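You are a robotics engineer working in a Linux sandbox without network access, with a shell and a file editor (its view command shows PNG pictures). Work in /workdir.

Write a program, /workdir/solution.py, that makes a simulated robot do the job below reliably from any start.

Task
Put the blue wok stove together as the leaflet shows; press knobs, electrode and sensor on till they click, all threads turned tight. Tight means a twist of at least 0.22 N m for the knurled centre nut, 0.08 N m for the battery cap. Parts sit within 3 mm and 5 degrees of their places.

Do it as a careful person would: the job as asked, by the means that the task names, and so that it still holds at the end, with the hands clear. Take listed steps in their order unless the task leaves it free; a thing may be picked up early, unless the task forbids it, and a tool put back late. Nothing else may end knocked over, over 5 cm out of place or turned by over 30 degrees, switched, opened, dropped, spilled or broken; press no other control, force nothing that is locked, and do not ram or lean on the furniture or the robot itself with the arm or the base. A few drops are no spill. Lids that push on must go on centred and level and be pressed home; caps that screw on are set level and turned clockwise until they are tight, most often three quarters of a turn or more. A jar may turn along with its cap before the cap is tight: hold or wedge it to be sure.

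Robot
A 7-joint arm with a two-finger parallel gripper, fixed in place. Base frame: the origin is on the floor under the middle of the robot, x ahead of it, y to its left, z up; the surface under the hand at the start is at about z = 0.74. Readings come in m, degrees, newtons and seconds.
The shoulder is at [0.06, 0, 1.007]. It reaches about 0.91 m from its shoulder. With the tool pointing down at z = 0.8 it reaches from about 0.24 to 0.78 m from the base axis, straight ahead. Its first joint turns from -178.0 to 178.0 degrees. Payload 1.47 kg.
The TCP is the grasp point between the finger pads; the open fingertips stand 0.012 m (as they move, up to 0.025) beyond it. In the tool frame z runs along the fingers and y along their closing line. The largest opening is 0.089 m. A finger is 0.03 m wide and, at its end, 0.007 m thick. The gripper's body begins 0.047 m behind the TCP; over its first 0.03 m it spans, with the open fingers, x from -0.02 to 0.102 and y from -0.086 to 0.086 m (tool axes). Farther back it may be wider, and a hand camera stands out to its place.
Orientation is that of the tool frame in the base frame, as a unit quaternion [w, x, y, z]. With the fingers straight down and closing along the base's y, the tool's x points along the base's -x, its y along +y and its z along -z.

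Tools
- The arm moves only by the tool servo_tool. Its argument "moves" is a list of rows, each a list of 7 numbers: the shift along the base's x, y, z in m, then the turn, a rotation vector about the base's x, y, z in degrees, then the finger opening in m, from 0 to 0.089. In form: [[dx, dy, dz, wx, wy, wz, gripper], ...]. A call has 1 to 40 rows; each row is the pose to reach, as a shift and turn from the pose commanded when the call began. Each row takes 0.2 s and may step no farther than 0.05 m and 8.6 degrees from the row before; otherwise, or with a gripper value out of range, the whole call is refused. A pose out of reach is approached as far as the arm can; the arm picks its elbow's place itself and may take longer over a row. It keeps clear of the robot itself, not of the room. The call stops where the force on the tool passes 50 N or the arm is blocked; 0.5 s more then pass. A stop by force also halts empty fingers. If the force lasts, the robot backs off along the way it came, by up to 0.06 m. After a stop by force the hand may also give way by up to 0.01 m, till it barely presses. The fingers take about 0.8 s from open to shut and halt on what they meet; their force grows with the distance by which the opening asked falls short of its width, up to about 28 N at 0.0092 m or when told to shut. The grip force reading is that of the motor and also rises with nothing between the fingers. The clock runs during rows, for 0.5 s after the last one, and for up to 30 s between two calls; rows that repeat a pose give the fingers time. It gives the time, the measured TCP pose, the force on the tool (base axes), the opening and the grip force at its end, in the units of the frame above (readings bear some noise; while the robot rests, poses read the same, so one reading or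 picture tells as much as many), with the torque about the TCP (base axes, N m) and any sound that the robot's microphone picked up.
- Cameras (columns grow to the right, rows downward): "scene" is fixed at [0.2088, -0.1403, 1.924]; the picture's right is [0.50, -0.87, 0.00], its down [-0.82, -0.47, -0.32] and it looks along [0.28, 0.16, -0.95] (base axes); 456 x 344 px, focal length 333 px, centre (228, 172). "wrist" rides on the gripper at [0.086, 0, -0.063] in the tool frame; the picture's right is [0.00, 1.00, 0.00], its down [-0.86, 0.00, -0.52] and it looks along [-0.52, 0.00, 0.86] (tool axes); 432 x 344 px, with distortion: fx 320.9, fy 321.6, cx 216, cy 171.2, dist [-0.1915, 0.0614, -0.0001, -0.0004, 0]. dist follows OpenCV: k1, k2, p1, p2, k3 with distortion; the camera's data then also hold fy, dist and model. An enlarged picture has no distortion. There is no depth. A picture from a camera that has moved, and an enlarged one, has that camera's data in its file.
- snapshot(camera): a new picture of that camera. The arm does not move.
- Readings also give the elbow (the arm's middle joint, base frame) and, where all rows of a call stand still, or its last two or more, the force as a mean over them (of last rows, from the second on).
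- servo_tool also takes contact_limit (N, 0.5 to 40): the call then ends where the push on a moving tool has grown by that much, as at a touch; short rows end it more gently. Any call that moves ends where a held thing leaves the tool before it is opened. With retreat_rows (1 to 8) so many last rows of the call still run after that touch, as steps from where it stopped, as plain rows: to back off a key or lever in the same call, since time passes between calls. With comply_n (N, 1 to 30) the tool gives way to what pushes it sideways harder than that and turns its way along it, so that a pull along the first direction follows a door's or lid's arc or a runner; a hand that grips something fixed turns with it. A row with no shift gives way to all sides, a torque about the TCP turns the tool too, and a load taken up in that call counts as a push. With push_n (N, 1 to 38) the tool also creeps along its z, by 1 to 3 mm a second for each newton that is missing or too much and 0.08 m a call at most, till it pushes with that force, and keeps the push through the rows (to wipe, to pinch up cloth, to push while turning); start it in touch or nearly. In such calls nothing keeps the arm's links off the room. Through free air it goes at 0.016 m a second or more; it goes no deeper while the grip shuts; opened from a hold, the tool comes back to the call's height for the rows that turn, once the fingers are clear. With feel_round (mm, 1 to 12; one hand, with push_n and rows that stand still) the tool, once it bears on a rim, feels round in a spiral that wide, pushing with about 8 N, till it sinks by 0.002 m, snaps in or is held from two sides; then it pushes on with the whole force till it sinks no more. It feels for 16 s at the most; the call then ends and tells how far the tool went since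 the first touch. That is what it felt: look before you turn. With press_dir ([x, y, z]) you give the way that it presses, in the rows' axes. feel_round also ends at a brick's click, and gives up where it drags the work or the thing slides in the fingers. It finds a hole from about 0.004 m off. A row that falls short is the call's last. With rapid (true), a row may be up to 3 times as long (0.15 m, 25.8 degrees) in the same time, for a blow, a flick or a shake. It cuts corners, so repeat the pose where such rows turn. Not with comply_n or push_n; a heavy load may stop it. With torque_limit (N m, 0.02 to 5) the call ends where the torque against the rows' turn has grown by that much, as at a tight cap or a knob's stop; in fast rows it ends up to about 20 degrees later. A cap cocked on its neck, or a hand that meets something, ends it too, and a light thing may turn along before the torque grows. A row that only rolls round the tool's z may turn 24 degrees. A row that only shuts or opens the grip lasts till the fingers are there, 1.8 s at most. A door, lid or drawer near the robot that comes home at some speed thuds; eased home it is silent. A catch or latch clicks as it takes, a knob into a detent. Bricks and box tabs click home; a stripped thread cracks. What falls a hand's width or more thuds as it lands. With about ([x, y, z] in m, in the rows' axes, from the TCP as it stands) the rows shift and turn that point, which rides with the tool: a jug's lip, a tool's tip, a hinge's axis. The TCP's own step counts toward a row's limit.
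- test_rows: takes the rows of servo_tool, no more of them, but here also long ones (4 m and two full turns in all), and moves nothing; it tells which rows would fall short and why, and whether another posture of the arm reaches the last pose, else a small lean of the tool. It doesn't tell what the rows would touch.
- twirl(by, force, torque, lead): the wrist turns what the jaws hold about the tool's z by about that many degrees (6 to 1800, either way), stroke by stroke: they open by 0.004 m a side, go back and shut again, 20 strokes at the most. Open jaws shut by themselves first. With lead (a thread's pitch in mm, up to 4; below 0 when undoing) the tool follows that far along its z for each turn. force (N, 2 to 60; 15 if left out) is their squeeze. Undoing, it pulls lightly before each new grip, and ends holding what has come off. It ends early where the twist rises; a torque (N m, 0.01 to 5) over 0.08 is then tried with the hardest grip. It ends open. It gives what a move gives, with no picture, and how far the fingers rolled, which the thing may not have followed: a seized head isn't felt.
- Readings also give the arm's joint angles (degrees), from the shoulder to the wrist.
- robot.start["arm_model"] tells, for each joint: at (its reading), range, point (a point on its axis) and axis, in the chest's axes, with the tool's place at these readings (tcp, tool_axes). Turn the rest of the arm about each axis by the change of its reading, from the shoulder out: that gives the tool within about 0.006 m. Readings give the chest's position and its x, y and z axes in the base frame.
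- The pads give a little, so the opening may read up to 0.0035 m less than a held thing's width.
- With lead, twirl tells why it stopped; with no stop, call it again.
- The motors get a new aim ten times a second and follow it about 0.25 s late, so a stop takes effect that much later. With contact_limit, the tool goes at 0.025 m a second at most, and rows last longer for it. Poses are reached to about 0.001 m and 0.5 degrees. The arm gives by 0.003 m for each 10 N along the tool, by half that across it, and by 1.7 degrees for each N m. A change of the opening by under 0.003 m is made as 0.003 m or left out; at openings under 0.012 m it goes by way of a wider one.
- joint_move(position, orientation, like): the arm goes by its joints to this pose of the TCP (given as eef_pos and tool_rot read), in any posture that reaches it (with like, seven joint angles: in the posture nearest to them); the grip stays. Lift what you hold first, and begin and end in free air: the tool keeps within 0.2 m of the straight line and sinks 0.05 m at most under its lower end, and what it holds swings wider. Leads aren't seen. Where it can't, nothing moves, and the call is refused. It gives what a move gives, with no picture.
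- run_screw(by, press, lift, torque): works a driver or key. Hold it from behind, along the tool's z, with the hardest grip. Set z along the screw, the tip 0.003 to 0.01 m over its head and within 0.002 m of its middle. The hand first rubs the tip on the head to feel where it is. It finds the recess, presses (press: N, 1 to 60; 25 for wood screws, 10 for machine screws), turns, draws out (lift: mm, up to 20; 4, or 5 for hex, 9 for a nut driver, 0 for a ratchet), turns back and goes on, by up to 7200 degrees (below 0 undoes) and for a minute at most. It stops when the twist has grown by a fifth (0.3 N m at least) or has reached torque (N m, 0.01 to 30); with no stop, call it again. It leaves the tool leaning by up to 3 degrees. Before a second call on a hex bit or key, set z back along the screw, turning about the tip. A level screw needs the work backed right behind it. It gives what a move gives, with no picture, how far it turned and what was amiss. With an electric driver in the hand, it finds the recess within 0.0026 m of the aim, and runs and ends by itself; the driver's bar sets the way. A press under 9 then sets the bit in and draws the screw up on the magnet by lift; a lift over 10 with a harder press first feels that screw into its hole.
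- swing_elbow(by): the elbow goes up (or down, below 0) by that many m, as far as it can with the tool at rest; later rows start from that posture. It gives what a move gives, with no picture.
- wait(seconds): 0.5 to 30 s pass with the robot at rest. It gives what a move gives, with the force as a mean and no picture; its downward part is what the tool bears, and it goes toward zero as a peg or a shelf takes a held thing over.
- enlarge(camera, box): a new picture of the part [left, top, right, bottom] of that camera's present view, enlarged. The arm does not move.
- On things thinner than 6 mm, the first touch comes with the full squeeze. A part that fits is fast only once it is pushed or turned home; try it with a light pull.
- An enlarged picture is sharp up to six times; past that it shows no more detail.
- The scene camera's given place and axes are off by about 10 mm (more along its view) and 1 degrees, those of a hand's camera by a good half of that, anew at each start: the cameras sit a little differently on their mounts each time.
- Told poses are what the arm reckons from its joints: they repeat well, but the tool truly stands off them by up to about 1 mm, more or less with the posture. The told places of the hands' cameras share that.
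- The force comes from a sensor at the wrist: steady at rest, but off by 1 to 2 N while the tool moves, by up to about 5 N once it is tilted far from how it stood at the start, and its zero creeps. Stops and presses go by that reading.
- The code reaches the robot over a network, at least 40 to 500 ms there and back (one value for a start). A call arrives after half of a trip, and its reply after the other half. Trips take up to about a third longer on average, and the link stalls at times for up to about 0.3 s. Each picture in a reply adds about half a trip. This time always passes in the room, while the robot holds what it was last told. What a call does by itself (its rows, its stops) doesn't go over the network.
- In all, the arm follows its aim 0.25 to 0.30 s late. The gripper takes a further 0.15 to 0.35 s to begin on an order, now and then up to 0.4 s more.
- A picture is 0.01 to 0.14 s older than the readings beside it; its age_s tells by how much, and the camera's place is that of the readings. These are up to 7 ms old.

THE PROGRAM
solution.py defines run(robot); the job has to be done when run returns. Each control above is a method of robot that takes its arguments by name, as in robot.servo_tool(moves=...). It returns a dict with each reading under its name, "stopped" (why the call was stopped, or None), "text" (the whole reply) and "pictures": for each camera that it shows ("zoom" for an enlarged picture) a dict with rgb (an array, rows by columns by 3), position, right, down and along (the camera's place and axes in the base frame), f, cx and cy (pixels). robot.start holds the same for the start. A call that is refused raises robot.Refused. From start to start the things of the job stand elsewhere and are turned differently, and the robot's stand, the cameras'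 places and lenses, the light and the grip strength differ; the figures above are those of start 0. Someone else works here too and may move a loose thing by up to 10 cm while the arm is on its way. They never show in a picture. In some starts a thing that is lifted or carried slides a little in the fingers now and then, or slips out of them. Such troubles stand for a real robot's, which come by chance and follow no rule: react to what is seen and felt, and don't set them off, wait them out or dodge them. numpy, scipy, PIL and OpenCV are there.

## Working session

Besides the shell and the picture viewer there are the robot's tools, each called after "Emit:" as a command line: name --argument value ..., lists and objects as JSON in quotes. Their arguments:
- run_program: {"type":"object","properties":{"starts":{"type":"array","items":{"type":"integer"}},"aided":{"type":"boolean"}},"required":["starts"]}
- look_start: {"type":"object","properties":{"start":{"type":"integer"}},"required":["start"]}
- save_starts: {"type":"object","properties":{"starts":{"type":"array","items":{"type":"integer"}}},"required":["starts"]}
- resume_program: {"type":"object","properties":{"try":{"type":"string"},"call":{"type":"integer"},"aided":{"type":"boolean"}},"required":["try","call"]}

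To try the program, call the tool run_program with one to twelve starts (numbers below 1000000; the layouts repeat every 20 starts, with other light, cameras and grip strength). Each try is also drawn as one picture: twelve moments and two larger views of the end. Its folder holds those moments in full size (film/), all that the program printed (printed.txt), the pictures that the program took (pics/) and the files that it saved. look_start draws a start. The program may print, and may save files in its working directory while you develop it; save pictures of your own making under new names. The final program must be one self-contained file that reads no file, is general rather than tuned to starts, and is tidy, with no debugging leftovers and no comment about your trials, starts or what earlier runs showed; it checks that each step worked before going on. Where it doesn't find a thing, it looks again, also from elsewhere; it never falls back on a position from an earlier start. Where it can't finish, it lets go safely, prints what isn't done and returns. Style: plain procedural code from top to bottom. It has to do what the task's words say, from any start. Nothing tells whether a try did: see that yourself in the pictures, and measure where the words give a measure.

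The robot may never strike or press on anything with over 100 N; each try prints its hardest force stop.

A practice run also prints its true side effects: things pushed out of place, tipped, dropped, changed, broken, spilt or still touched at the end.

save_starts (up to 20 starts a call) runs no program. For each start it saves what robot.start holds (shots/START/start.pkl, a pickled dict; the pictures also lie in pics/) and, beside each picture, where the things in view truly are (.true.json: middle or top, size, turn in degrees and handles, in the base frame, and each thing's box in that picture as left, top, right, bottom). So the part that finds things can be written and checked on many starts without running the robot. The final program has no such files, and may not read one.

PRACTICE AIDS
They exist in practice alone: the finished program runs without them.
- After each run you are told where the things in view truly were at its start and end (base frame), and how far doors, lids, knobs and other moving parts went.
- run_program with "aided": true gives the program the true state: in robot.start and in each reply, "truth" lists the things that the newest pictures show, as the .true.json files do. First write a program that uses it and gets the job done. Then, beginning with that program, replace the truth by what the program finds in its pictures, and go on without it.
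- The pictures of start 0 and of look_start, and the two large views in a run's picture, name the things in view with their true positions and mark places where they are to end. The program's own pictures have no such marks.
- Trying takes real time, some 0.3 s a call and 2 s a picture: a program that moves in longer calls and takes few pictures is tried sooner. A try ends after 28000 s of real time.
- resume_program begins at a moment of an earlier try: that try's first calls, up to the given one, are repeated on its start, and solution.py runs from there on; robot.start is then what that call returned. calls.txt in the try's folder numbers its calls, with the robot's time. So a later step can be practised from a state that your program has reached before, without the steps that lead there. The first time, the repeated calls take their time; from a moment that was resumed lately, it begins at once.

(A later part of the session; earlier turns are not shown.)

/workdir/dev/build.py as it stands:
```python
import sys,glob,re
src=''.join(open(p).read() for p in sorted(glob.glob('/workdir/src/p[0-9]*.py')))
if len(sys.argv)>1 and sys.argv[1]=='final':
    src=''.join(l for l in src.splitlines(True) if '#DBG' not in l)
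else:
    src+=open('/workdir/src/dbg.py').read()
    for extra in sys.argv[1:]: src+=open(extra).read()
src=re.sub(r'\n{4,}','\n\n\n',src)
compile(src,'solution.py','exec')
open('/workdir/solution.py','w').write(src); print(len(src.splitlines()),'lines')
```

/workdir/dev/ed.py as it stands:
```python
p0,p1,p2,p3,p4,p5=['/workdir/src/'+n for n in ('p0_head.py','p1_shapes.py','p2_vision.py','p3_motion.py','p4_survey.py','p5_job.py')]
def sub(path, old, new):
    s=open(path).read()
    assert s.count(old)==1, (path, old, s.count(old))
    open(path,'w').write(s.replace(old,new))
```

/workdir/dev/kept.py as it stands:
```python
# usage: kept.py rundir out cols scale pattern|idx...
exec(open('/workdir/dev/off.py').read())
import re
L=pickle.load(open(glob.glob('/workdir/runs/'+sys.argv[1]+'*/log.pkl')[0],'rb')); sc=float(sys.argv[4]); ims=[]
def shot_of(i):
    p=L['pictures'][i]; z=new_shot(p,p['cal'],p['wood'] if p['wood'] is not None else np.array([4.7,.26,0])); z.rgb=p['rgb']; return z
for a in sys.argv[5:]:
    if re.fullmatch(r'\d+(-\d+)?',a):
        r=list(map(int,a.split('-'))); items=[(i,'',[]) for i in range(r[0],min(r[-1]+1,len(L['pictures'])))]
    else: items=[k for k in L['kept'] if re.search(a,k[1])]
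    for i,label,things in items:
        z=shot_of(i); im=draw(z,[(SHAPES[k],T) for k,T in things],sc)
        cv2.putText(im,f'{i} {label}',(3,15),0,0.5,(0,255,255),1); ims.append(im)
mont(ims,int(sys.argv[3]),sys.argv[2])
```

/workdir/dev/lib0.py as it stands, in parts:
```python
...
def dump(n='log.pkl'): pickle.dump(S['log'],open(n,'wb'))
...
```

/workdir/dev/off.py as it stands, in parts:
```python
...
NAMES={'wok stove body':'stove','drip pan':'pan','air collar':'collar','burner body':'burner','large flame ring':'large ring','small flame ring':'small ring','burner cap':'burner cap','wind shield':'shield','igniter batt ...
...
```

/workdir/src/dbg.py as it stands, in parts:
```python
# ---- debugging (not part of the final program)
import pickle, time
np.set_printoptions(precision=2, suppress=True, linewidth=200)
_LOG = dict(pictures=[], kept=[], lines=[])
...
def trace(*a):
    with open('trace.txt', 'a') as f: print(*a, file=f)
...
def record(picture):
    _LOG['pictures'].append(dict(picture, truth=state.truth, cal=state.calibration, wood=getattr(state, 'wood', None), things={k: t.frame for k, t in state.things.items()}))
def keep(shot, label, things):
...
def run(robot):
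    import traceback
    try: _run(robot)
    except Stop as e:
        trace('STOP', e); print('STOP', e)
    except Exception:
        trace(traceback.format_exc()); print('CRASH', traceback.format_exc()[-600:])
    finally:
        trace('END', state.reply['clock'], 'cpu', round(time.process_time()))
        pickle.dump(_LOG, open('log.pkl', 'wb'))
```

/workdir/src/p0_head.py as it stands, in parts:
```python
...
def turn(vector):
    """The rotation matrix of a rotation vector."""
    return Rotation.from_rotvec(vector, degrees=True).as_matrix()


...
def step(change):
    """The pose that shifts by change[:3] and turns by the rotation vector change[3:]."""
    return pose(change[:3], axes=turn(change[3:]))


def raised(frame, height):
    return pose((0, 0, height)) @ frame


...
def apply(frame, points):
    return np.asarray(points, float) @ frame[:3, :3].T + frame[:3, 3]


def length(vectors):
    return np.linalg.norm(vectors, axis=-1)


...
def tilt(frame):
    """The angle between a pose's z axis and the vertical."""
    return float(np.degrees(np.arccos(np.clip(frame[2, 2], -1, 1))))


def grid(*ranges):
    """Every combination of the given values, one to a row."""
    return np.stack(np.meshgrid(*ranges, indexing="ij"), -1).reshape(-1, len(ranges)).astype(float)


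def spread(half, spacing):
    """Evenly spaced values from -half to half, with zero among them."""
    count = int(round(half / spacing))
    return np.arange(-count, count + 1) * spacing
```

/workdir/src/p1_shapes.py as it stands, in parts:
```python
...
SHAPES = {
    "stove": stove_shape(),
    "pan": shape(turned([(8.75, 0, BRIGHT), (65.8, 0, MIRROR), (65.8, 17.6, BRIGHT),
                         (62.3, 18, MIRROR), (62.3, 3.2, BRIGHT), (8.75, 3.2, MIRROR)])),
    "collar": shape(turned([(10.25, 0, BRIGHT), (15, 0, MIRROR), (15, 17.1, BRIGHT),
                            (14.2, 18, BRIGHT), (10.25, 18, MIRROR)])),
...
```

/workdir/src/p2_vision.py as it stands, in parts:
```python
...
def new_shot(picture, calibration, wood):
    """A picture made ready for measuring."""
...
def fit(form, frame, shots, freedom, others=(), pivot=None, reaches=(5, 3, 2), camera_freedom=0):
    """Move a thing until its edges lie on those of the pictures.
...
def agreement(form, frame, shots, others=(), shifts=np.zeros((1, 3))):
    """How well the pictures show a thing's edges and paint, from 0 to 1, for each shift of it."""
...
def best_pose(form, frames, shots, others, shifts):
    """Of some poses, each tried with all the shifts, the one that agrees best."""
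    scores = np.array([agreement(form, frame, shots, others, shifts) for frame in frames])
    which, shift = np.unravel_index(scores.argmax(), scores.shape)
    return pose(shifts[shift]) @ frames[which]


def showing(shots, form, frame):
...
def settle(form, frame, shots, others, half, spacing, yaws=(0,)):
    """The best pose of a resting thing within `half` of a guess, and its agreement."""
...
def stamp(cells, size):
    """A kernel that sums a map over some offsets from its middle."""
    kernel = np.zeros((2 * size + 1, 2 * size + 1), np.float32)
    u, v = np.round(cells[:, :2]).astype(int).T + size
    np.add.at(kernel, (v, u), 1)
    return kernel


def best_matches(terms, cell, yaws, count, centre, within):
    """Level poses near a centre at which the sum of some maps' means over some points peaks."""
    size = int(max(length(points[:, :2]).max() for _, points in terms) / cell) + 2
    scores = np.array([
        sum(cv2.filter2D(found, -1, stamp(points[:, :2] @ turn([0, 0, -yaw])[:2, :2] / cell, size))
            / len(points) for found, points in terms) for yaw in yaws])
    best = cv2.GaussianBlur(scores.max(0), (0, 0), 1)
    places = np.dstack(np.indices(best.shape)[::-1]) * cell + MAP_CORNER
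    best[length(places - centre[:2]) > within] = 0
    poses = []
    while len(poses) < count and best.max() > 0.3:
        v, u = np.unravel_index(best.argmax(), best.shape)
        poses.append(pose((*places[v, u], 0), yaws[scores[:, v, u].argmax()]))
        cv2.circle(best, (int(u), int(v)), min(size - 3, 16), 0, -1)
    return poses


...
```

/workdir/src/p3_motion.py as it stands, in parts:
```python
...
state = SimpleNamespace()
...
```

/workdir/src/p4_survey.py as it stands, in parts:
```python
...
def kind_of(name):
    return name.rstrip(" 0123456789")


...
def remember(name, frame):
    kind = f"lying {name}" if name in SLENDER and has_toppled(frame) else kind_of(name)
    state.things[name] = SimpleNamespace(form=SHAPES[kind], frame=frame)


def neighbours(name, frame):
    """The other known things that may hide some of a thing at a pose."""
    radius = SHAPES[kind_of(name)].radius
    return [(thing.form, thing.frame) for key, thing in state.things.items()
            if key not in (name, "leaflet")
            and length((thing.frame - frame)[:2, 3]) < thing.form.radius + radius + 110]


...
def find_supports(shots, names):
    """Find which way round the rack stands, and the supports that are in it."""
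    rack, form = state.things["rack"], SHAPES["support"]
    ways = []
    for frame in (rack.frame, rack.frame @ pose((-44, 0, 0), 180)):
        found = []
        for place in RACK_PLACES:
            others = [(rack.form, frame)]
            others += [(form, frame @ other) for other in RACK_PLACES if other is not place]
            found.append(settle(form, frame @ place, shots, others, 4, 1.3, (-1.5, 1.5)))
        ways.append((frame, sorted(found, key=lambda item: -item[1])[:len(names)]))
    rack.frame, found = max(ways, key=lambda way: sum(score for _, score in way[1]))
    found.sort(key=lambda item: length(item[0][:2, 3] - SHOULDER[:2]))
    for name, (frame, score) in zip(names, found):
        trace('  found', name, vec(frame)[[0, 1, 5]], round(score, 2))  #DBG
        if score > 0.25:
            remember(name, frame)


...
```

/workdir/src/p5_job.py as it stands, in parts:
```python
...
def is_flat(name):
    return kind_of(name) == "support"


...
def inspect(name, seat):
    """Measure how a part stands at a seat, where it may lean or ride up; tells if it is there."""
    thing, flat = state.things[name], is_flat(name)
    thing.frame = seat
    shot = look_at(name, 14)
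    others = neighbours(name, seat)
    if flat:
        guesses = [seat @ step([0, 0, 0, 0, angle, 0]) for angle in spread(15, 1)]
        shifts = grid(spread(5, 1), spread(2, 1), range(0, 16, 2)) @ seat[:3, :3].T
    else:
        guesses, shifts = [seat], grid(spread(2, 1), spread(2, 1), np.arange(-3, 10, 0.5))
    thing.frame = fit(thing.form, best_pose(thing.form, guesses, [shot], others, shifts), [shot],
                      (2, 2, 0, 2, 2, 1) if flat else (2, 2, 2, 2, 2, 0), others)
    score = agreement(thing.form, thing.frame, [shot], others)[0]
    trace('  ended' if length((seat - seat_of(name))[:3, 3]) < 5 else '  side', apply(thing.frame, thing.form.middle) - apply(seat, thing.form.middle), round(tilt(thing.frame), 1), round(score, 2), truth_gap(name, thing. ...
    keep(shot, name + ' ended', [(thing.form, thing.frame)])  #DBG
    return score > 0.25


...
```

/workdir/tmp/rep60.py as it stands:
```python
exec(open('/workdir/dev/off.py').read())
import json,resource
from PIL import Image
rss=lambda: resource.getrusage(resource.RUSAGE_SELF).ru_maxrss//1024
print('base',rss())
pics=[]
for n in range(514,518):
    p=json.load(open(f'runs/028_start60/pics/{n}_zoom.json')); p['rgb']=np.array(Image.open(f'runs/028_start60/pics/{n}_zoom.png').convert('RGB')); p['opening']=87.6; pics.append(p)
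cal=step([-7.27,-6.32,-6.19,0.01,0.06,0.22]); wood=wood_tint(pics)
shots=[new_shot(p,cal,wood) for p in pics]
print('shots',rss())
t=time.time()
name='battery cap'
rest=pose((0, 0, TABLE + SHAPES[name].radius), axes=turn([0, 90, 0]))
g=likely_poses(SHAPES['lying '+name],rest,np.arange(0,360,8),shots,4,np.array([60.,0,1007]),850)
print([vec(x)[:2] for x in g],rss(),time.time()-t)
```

```bash
cd /workdir && python3 - <<'EOF'
exec(open('/workdir/dev/ed.py').read())
sub(p2, '''    scores = np.array([
        sum(cv2.filter2D(found, -1, stamp(points[:, :2] @ turn([0, 0, -yaw])[:2, :2] / cell, size))
            / len(points) for found, points in terms) for yaw in yaws])
    best = cv2.GaussianBlur(scores.max(0), (0, 0), 1)
''', '''    best, best_yaws = np.full((2, *terms[0][0].shape), -np.inf, np.float32)
    for yaw in yaws:
        to_cells = turn([0, 0, -yaw])[:2, :2] / cell
        score = sum(cv2.filter2D(found, -1, stamp(points[:, :2] @ to_cells, size)) / len(points)
                    for found, points in terms)
        best_yaws[score > best] = yaw
        best = np.maximum(best, score)
    best = cv2.GaussianBlur(best, (0, 0), 1)
''')
sub(p2, '''yaws[scores[:, v, u].argmax()]''', '''float(best_yaws[v, u])''')
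D='/workdir/src/dbg.py'
sub(D, '''    _LOG['pictures'].append(dict(picture, truth''', '''    _LOG['pictures'].append(None)
    with open('pictures.pkl', 'ab') as f: f.write(pickle.dumps(dict(picture, truth''')
sub(D, '''things={k: t.frame for k, t in state.things.items()}))''', '''things={k: t.frame for k, t in state.things.items()})))''')
sub(D, '''trace('END', state.reply['clock'], 'cpu', round(time.process_time()))''', '''trace('END', state.reply['clock'], 'cpu', round(time.process_time()), 'MB', resource.getrusage(0).ru_maxrss // 1024)''')
sub(D, '''import pickle, time''', '''import pickle, time, resource''')
open('/workdir/dev/off.py','a').write('''
def load_log(d):
    d=glob.glob('/workdir/runs/'+d)[0]; L=pickle.load(open(d+'/log.pkl','rb'))
    if os.path.exists(d+'/pictures.pkl'):
        with open(d+'/pictures.pkl','rb') as f: L['pictures']=[pickle.load(f) for _ in L['pictures']]
    return L
''')
sub('/workdir/dev/kept.py', '''L=pickle.load(open(glob.glob('/workdir/runs/'+sys.argv[1]+'*/log.pkl')[0],'rb'))''', '''L=load_log(sys.argv[1])''')
EOF
python3 tmp/rep60.py; awk '/== shield/{g=1} /== support 1/{g=0} g' runs/028_start70/trace.txt | grep -v "travel at" | cut -c1-150 | awk '!/slide|lowered/ || ++n<7 || n%12==0'
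```

```text
base 107
shots 144
[array([ 533.05, -273.26]), array([ 322.63, -392.47]), array([ 328.96, -156.81]), array([ 309.05, -302.74])] 229 3.0445516109466553
== shield 586.0
  plan shield [20.0, 1.0, 0.0, 131.0, 208.0, 25.0, 14.0] 10.6
  hover [-0.09  0.23  0.  ] 0.65 TRUE [ 0.24 -0.5   0.  ] tilt 0 z [0, 60]
  down [ 0.04  0.24  0.57 -0.09  0.12  0.  ] [-0.1 -0.2 -0.8]
  shut 4.3 [ 0.9 -0.1 -0.2]
  held [-1.27 -0.59] free [-0.02  0.21 -0.13  0.41  0.19  0.15] 0.82
  stove [ 0.13  0.23 -0.01] 0.66 2.33
  slide [-0.93  0.14  0.68  0.16  1.28 -0.04] 0.56 0.56 TRUE [ 0.51 -0.08  1.56] tilt 1 z [130, 196]
  lowered [0. 0. 0.] [-0.59 -0.2 ] -1.0 [-1.  -0.4 -2. ]
  stove [ 0.34  0.57 -0.  ] 0.69 2.12
  ended [ 0.07 -0.07  3.3 ] 0.6 0.77 TRUE [ 0.33  0.12 -3.3 ] tilt 0 z [40, 100]
  plan shield [0.0, 1.0, 0.0, 198.0, 198.0, 9.9, 13.9] 4.5
  hover [ 2.57  1.39 -0.  ] 0.7 TRUE [-2.27 -1.22 -3.3 ] tilt 0 z [40, 100]
  down [-0.28  0.16  0.33 -0.04  0.33 -0.09] [-0.3  0.1 -0.6]
  shut 4.9 [-1.2 -0.7 -0.5]
  held [1.58 0.75] free [-2.32  0.2   2.06  0.28 -1.24 -0.48] 0.71
  stove [-0.07 -0.13  0.01] 0.59 2.09
  slide [-0.03 -0.28  1.44 -1.08  0.39 -0.08] 0.72 0.73 TRUE [-2.41 -1.63 -0.86] tilt 1 z [123, 188]
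  lowered [0. 0. 0.] [-0.17 -0.38] 23.0 [-0.3  0.  -3.8]
  slide [ 0.21 -0.03  0.11  0.15 -2.92  0.03] 0.7 0.7 TRUE [-3.01 -2.12 -0.86] tilt 4 z [104, 181]
  lowered [0. 0. 0.] [ 0.95 -0.51] 22.0 [-0.4 -0.1 -2.6]
  lowered [ 0.6 -1.2  0. ] [3.86 0.33] 23.1 [-0.3 -0.2 -3.9]
  lowered [-3.5 -1.7  0. ] [5.77 1.12] 25.5 [ 1.3 -1.9 -2.4]
  plan shield [0.0, 1.0, 0.0, 225.0, 198.0, 11.2, 13.9] 4.5
  hover [-2.77 -0.39 -0.  ] 0.7 TRUE [-0.49 -1.89 -3.3 ] tilt 0 z [40, 100]
  down [ 0.59  0.96  0.14  0.36  0.2  -0.23] [-0.2 -0.4 -0.6]
  shut 4.9 [-0.7 -1.  -0.5]
  held [1.49 3.74] free [-3.48  0.49  3.54  0.36 -0.94 -0.66] 0.76
  stove [-0.17  0.16  0.01] 0.62 2.15
  lowered [0. 0. 0.] [ 0.91 -0.39] 24.4 [-0.2 -0.4 -3.3]
  lowered [2.4 1.1 0. ] [ 4.55 -0.41] 25.8 [-0.3 -0.9 -2.8]
  lowered [-1.7  3.5  0. ] [4.86 0.61] 21.8 [-0.6 -0.4 -2.1]
  lowered [-1.1  0.7  0. ] [ 8.65 -0.25] 18.8 [-0.9 -0.5 -3.2]
  lowered [2.2 3.2 0. ] [0.23 0.47] -0.2 [-1.3 -0.1 -2.3]
  plan shield [0.0, 1.0, 0.0, 198.0, 198.0, 9.0, 13.9] 4.8
  hover [ 2.03 -0.85 -0.  ] 0.71 TRUE [-2.51 -1.   -3.3 ] tilt 0 z [40, 100]
  down [ 0.   -0.14 -0.28 -0.03 -0.26 -0.21] [-0.6 -0.4 -0.5]
  shut 4.9 [-1.2 -1.1 -0.5]
  held [2.32 1.15] free [-2.48  0.24  2.17  0.28 -1.26 -0.52] 0.7
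  stove [-0.1  -0.01  0.01] 0.62 1.94
  lowered [-0.5  1.2  0. ] [4.93 0.39] 25.0 [-0.4 -0.3 -1.6]
  lowered [3.5 1.6 0. ] [0.08 0.84] 2.5 [-0.3 -0.3 -2.8]
  stove [ 0.01 -0.06  0.03] 0.66 1.97
  ended [-0.69 -0.84  1.91] 0.7 0.8 TRUE [ 0.43  0.52 -1.91] tilt 0 z [40, 100]
```

```bash
cd /workdir && cat >> dev/off.py <<'EOF'
def load_job():
    src=''.join(l for p in ('p4_survey.py','p5_job.py') for l in open('/workdir/src/'+p) if '#DBG' not in l)
    exec(compile(src,'job','exec'),globals())
def restore(p):
    state.things={}
    for k,T in p['things'].items(): remember(k,T)
    z=new_shot(p,p['cal'],p['wood']); z.rgb=p['rgb']; state.hand=z.hand; state.calibration=p['cal']; state.opening=p['opening']; return z
def truth_of(p,name,frame):
    mid=apply(frame,SHAPES[kind_of(name)].middle)
    c=[t for t in p['truth'] or [] if NAMES.get(t['name'])==kind_of(name)]
    if not c: return None,None
    t=min(c,key=lambda t: length(np.array(t['centre'])*1000-mid)); return np.array(t['centre'])*1000,t['tilt']
EOF
cat > tmp/collect.py <<'EOF'
exec(open('/workdir/dev/off.py').read()); load_job()
out=[]
for d in sorted(glob.glob('/workdir/runs/02[18]_*')):
    if not os.path.exists(d+'/log.pkl'): continue
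    L=load_log(os.path.basename(d))
    for i,label,things in L['kept']:
        if label.endswith(' ended'): out.append((os.path.basename(d),label[:-6],L['pictures'][i],things[0][1]))
pickle.dump(out,open('/workdir/tmp/ended.pkl','wb')); print(len(out))
EOF
python3 tmp/collect.py
cat > tmp/ins.py <<'EOF'
exec(open('/workdir/dev/off.py').read()); load_job()
E=pickle.load(open('/workdir/tmp/ended.pkl','rb')); R=[]
for d,name,p,T in E:
    shot=restore(p); thing=state.things[name]; seat=thing.frame; flat=is_flat(name)
    others=neighbours(name,seat)
    sB=agreement(thing.form,T,[shot],others)[0]
    if flat:
        guesses=[seat@step([0,0,0,0,a,0]) for a in spread(15,1)]; shifts=grid(spread(5,1),spread(2,1),[0])@seat[:3,:3].T
    else: guesses,shifts=[seat],grid(spread(3,0.5),spread(3,0.5),[0])
    A=fit(thing.form,best_pose(thing.form,guesses,[shot],others,shifts),[shot],(2,2,0,2,2,1) if flat else (2,2,0,2,2,0),others)
    sA=agreement(thing.form,A,[shot],others)[0]
    t,tl=truth_of(p,name,T)
    if t is None: continue
    m=thing.form.middle
    R.append((d,kind_of(name),seat[2,3]<760,sA,sB,apply(A,m)-t,apply(T,m)-t,tilt(A),tilt(T),tl,apply(A,m)-apply(seat,m),t-apply(seat,m)))
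pickle.dump(R,open('/workdir/tmp/insR.pkl','wb'))
for k in sorted({(r[1],r[2]) for r in R}):
    r=[x for x in R if (x[1],x[2])==k]
    f=lambda v:'%.2f/%.2f'%(np.median(v),np.max(v))
    print('%-12s %d n=%d'%(k[0],k[1],len(r)),'sA min %.2f'%min(x[3] for x in r),'B/A',f([x[4]/x[3] for x in r]),'| A lat',f([length(x[5][:2]) for x in r]),'gap',f([length(x[10][:2]) for x in r]),'tilt',f([abs(x[7]-x[9]) for x in r]),'| B lat',f([length(x[6][:2]) for x in r]),'z',f([abs(x[6][2]) for x in r]),'tilt',f([abs(x[8]-x[9]) for x in r]), '| true lat',f([length(x[11][:2]) for x in r]))
EOF
time python3 tmp/ins.py
```

```text
406
battery      0 n=21 sA min 0.37 B/A 1.00/1.11 | A lat 0.95/1.70 gap 0.60/1.06 tilt 0.54/0.79 | B lat 1.51/4.20 z 1.15/2.72 tilt 0.33/1.19 | true lat 0.95/1.89
battery cap  0 n=11 sA min 0.35 B/A 1.02/1.08 | A lat 1.04/2.16 gap 0.13/0.31 tilt 0.25/0.55 | B lat 0.82/1.84 z 1.23/1.63 tilt 0.20/0.58 | true lat 1.02/1.93
burner       0 n=23 sA min 0.63 B/A 1.00/1.02 | A lat 1.09/2.03 gap 0.40/1.28 tilt 0.48/0.76 | B lat 1.06/2.02 z 0.24/0.97 tilt 0.40/0.88 | true lat 0.99/2.15
burner cap   0 n=23 sA min 0.64 B/A 1.01/1.07 | A lat 0.92/2.27 gap 0.57/1.27 tilt 0.17/0.42 | B lat 0.90/1.98 z 0.60/1.06 tilt 0.42/0.63 | true lat 1.09/2.07
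collar       0 n=23 sA min 0.45 B/A 1.00/1.03 | A lat 1.18/2.06 gap 0.53/0.86 tilt 0.80/1.15 | B lat 1.10/2.13 z 0.23/0.68 tilt 0.79/1.18 | true lat 1.19/2.83
large ring   0 n=23 sA min 0.65 B/A 1.00/1.02 | A lat 0.81/1.89 gap 0.67/1.16 tilt 0.21/0.58 | B lat 0.81/1.93 z 0.11/0.64 tilt 0.21/0.40 | true lat 0.83/1.77
nut          0 n=23 sA min 0.38 B/A 1.00/1.05 | A lat 1.01/2.62 gap 0.26/0.60 tilt 0.40/0.64 | B lat 1.02/2.40 z 0.21/0.62 tilt 0.64/0.94 | true lat 1.02/2.30
pan          0 n=23 sA min 0.63 B/A 1.00/1.08 | A lat 0.91/2.14 gap 0.66/1.19 tilt 0.44/1.77 | B lat 0.99/2.16 z 0.84/1.54 tilt 0.71/1.36 | true lat 1.13/2.12
shield       0 n=24 sA min 0.71 B/A 1.00/1.03 | A lat 1.10/2.11 gap 0.54/1.49 tilt 0.23/1.01 | B lat 1.17/1.92 z 0.78/3.30 tilt 0.33/0.69 | true lat 1.19/2.76
small ring   0 n=23 sA min 0.68 B/A 1.01/1.06 | A lat 1.11/2.02 gap 0.67/1.36 tilt 0.19/0.43 | B lat 1.13/1.99 z 0.39/0.72 tilt 0.40/0.55 | true lat 1.38/2.31
support      0 n=90 sA min 0.64 B/A 1.00/1.00 | A lat 0.99/2.48 gap 0.64/2.55 tilt 0.42/1.15 | B lat 1.06/2.48 z 0.31/2.27 tilt 0.46/1.24 | true lat 1.20/3.36
support      1 n=89 sA min 0.02 B/A 1.00/1.44 | A lat 1.00/68.90 gap 0.74/5.34 tilt 1.00/1.67 | B lat 1.00/71.34 z 0.21/14.16 tilt 1.01/2.07 | true lat 1.04/70.88
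real	1m25.336s
user	1m21.130s
sys	0m3.585s
```

```bash
cd /workdir && python3 - <<'EOF'
exec(open('/workdir/dev/ed.py').read())
s=open(p5).read()
i=s.index('    if flat:\n        guesses = [seat @ step'); j=s.index("    trace('  ended' if")
s=s[:i]+'''    guesses = [seat @ step([0, 0, 0, 0, angle, 0]) for angle in spread(15 if flat else 0, 1)]
    found = []
    for heights in ([0], range(4, 16, 2 if flat else 1)):
        shifts = grid(spread(5 if flat else 3, 1), spread(3, 1), heights) @ seat[:3, :3].T
        frame = best_pose(thing.form, guesses, [shot], others, shifts)
        frame = fit(thing.form, frame, [shot], (2, 2, 0, 2, 2, 1 if flat else 0), others)
        found.append((frame, agreement(thing.form, frame, [shot], others)[0]))
    home, riding = found
    thing.frame, score = riding if riding[1] > 1.15 * home[1] + 0.02 else home
'''+s[j:]
open(p5,'w').write(s)
sub(p4, '''    ways = []
    for frame in (rack.frame,''', '''    known = [thing.frame for thing in state.things.values() if thing.form is form]
    ways = []
    for frame in (rack.frame,''')
sub(p4, '''            found.append(settle(form, frame @ place, shots, others, 4, 1.3, (-1.5, 1.5)))
''', '''            if all(length((frame @ place - other)[:2, 3]) > 15 for other in known):
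                found.append(settle(form, frame @ place, shots, others, 4, 1.3, (-1.5, 1.5)))
''')
EOF
cat > tmp/ins2.py <<'EOF'
exec(open('/workdir/dev/off.py').read()); load_job()
E=pickle.load(open('/workdir/tmp/ended.pkl','rb')); R={}
for n,(d,name,p,T) in enumerate(E):
    for up in (0,5,8,13) if n%3==0 else (0,):
        shot=restore(p); thing=state.things[name]; seat=raised(thing.frame,-up)
        if seat[2,3]+up<760: continue
        look_at=lambda *a: shot
        there=inspect(name,seat)
        gap=apply(thing.frame,thing.form.middle)-apply(seat,thing.form.middle)
        ok=there and length(gap[:2])<2.7 and abs(gap[2])<3 and tilt(thing.frame)<(2 if is_flat(name) else 3.5)
        R.setdefault(kind_of(name),{}).setdefault(up,[]).append((ok,there,length(gap[:2]),tilt(thing.frame)))
for k,v in R.items(): print('%-12s'%k,{up:'ok %d there %d /%d'%(sum(x[0] for x in r),sum(x[1] for x in r),len(r)) for up,r in v.items()},'max gap %.1f tilt %.1f'%(max(x[2] for x in v[0] if x[0]),max(x[3] for x in v[0] if x[0])))
EOF
time python3 tmp/ins2.py
```

```text
pan          {0: 'ok 23 there 23 /23', 5: 'ok 1 there 8 /8', 8: 'ok 0 there 8 /8', 13: 'ok 0 there 8 /8'} max gap 1.2 tilt 1.8
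collar       {0: 'ok 23 there 23 /23', 5: 'ok 0 there 10 /10', 8: 'ok 0 there 10 /10', 13: 'ok 0 there 10 /10'} max gap 0.9 tilt 1.1
burner       {0: 'ok 23 there 23 /23', 5: 'ok 0 there 5 /5', 8: 'ok 0 there 5 /5', 13: 'ok 0 there 5 /5'} max gap 1.3 tilt 0.8
nut          {0: 'ok 23 there 23 /23', 5: 'ok 0 there 8 /8', 8: 'ok 0 there 8 /8', 13: 'ok 0 there 8 /8'} max gap 0.6 tilt 0.6
large ring   {0: 'ok 23 there 23 /23', 5: 'ok 0 there 10 /10', 8: 'ok 0 there 10 /10', 13: 'ok 0 there 10 /10'} max gap 1.2 tilt 0.6
small ring   {0: 'ok 23 there 23 /23', 5: 'ok 0 there 5 /5', 8: 'ok 0 there 5 /5', 13: 'ok 0 there 5 /5'} max gap 1.4 tilt 0.4
burner cap   {0: 'ok 23 there 23 /23', 5: 'ok 0 there 8 /8', 8: 'ok 0 there 8 /8', 13: 'ok 0 there 8 /8'} max gap 1.3 tilt 0.4
shield       {0: 'ok 24 there 24 /24', 5: 'ok 3 there 10 /10', 8: 'ok 2 there 10 /10', 13: 'ok 1 there 10 /10'} max gap 1.5 tilt 1.0
support      {0: 'ok 87 there 90 /90', 5: 'ok 16 there 28 /28', 8: 'ok 0 there 28 /28', 13: 'ok 0 there 28 /28'} max gap 1.1 tilt 1.2
battery      {0: 'ok 21 there 21 /21', 5: 'ok 0 there 9 /9', 8: 'ok 0 there 9 /9', 13: 'ok 0 there 9 /9'} max gap 1.1 tilt 0.7
battery cap  {0: 'ok 21 there 21 /21', 5: 'ok 0 there 6 /6', 8: 'ok 0 there 6 /6', 13: 'ok 0 there 6 /6'} max gap 0.7 tilt 0.8
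real	4m0.102s
user	3m50.673s
sys	0m7.044s
```

```bash
cd /workdir && python3 dev/build.py final && python3 dev/lint.py 100; python3 dev/build.py
```

```text
1918 lines
undefined set()
state never read set() never set set()
2023 lines
```

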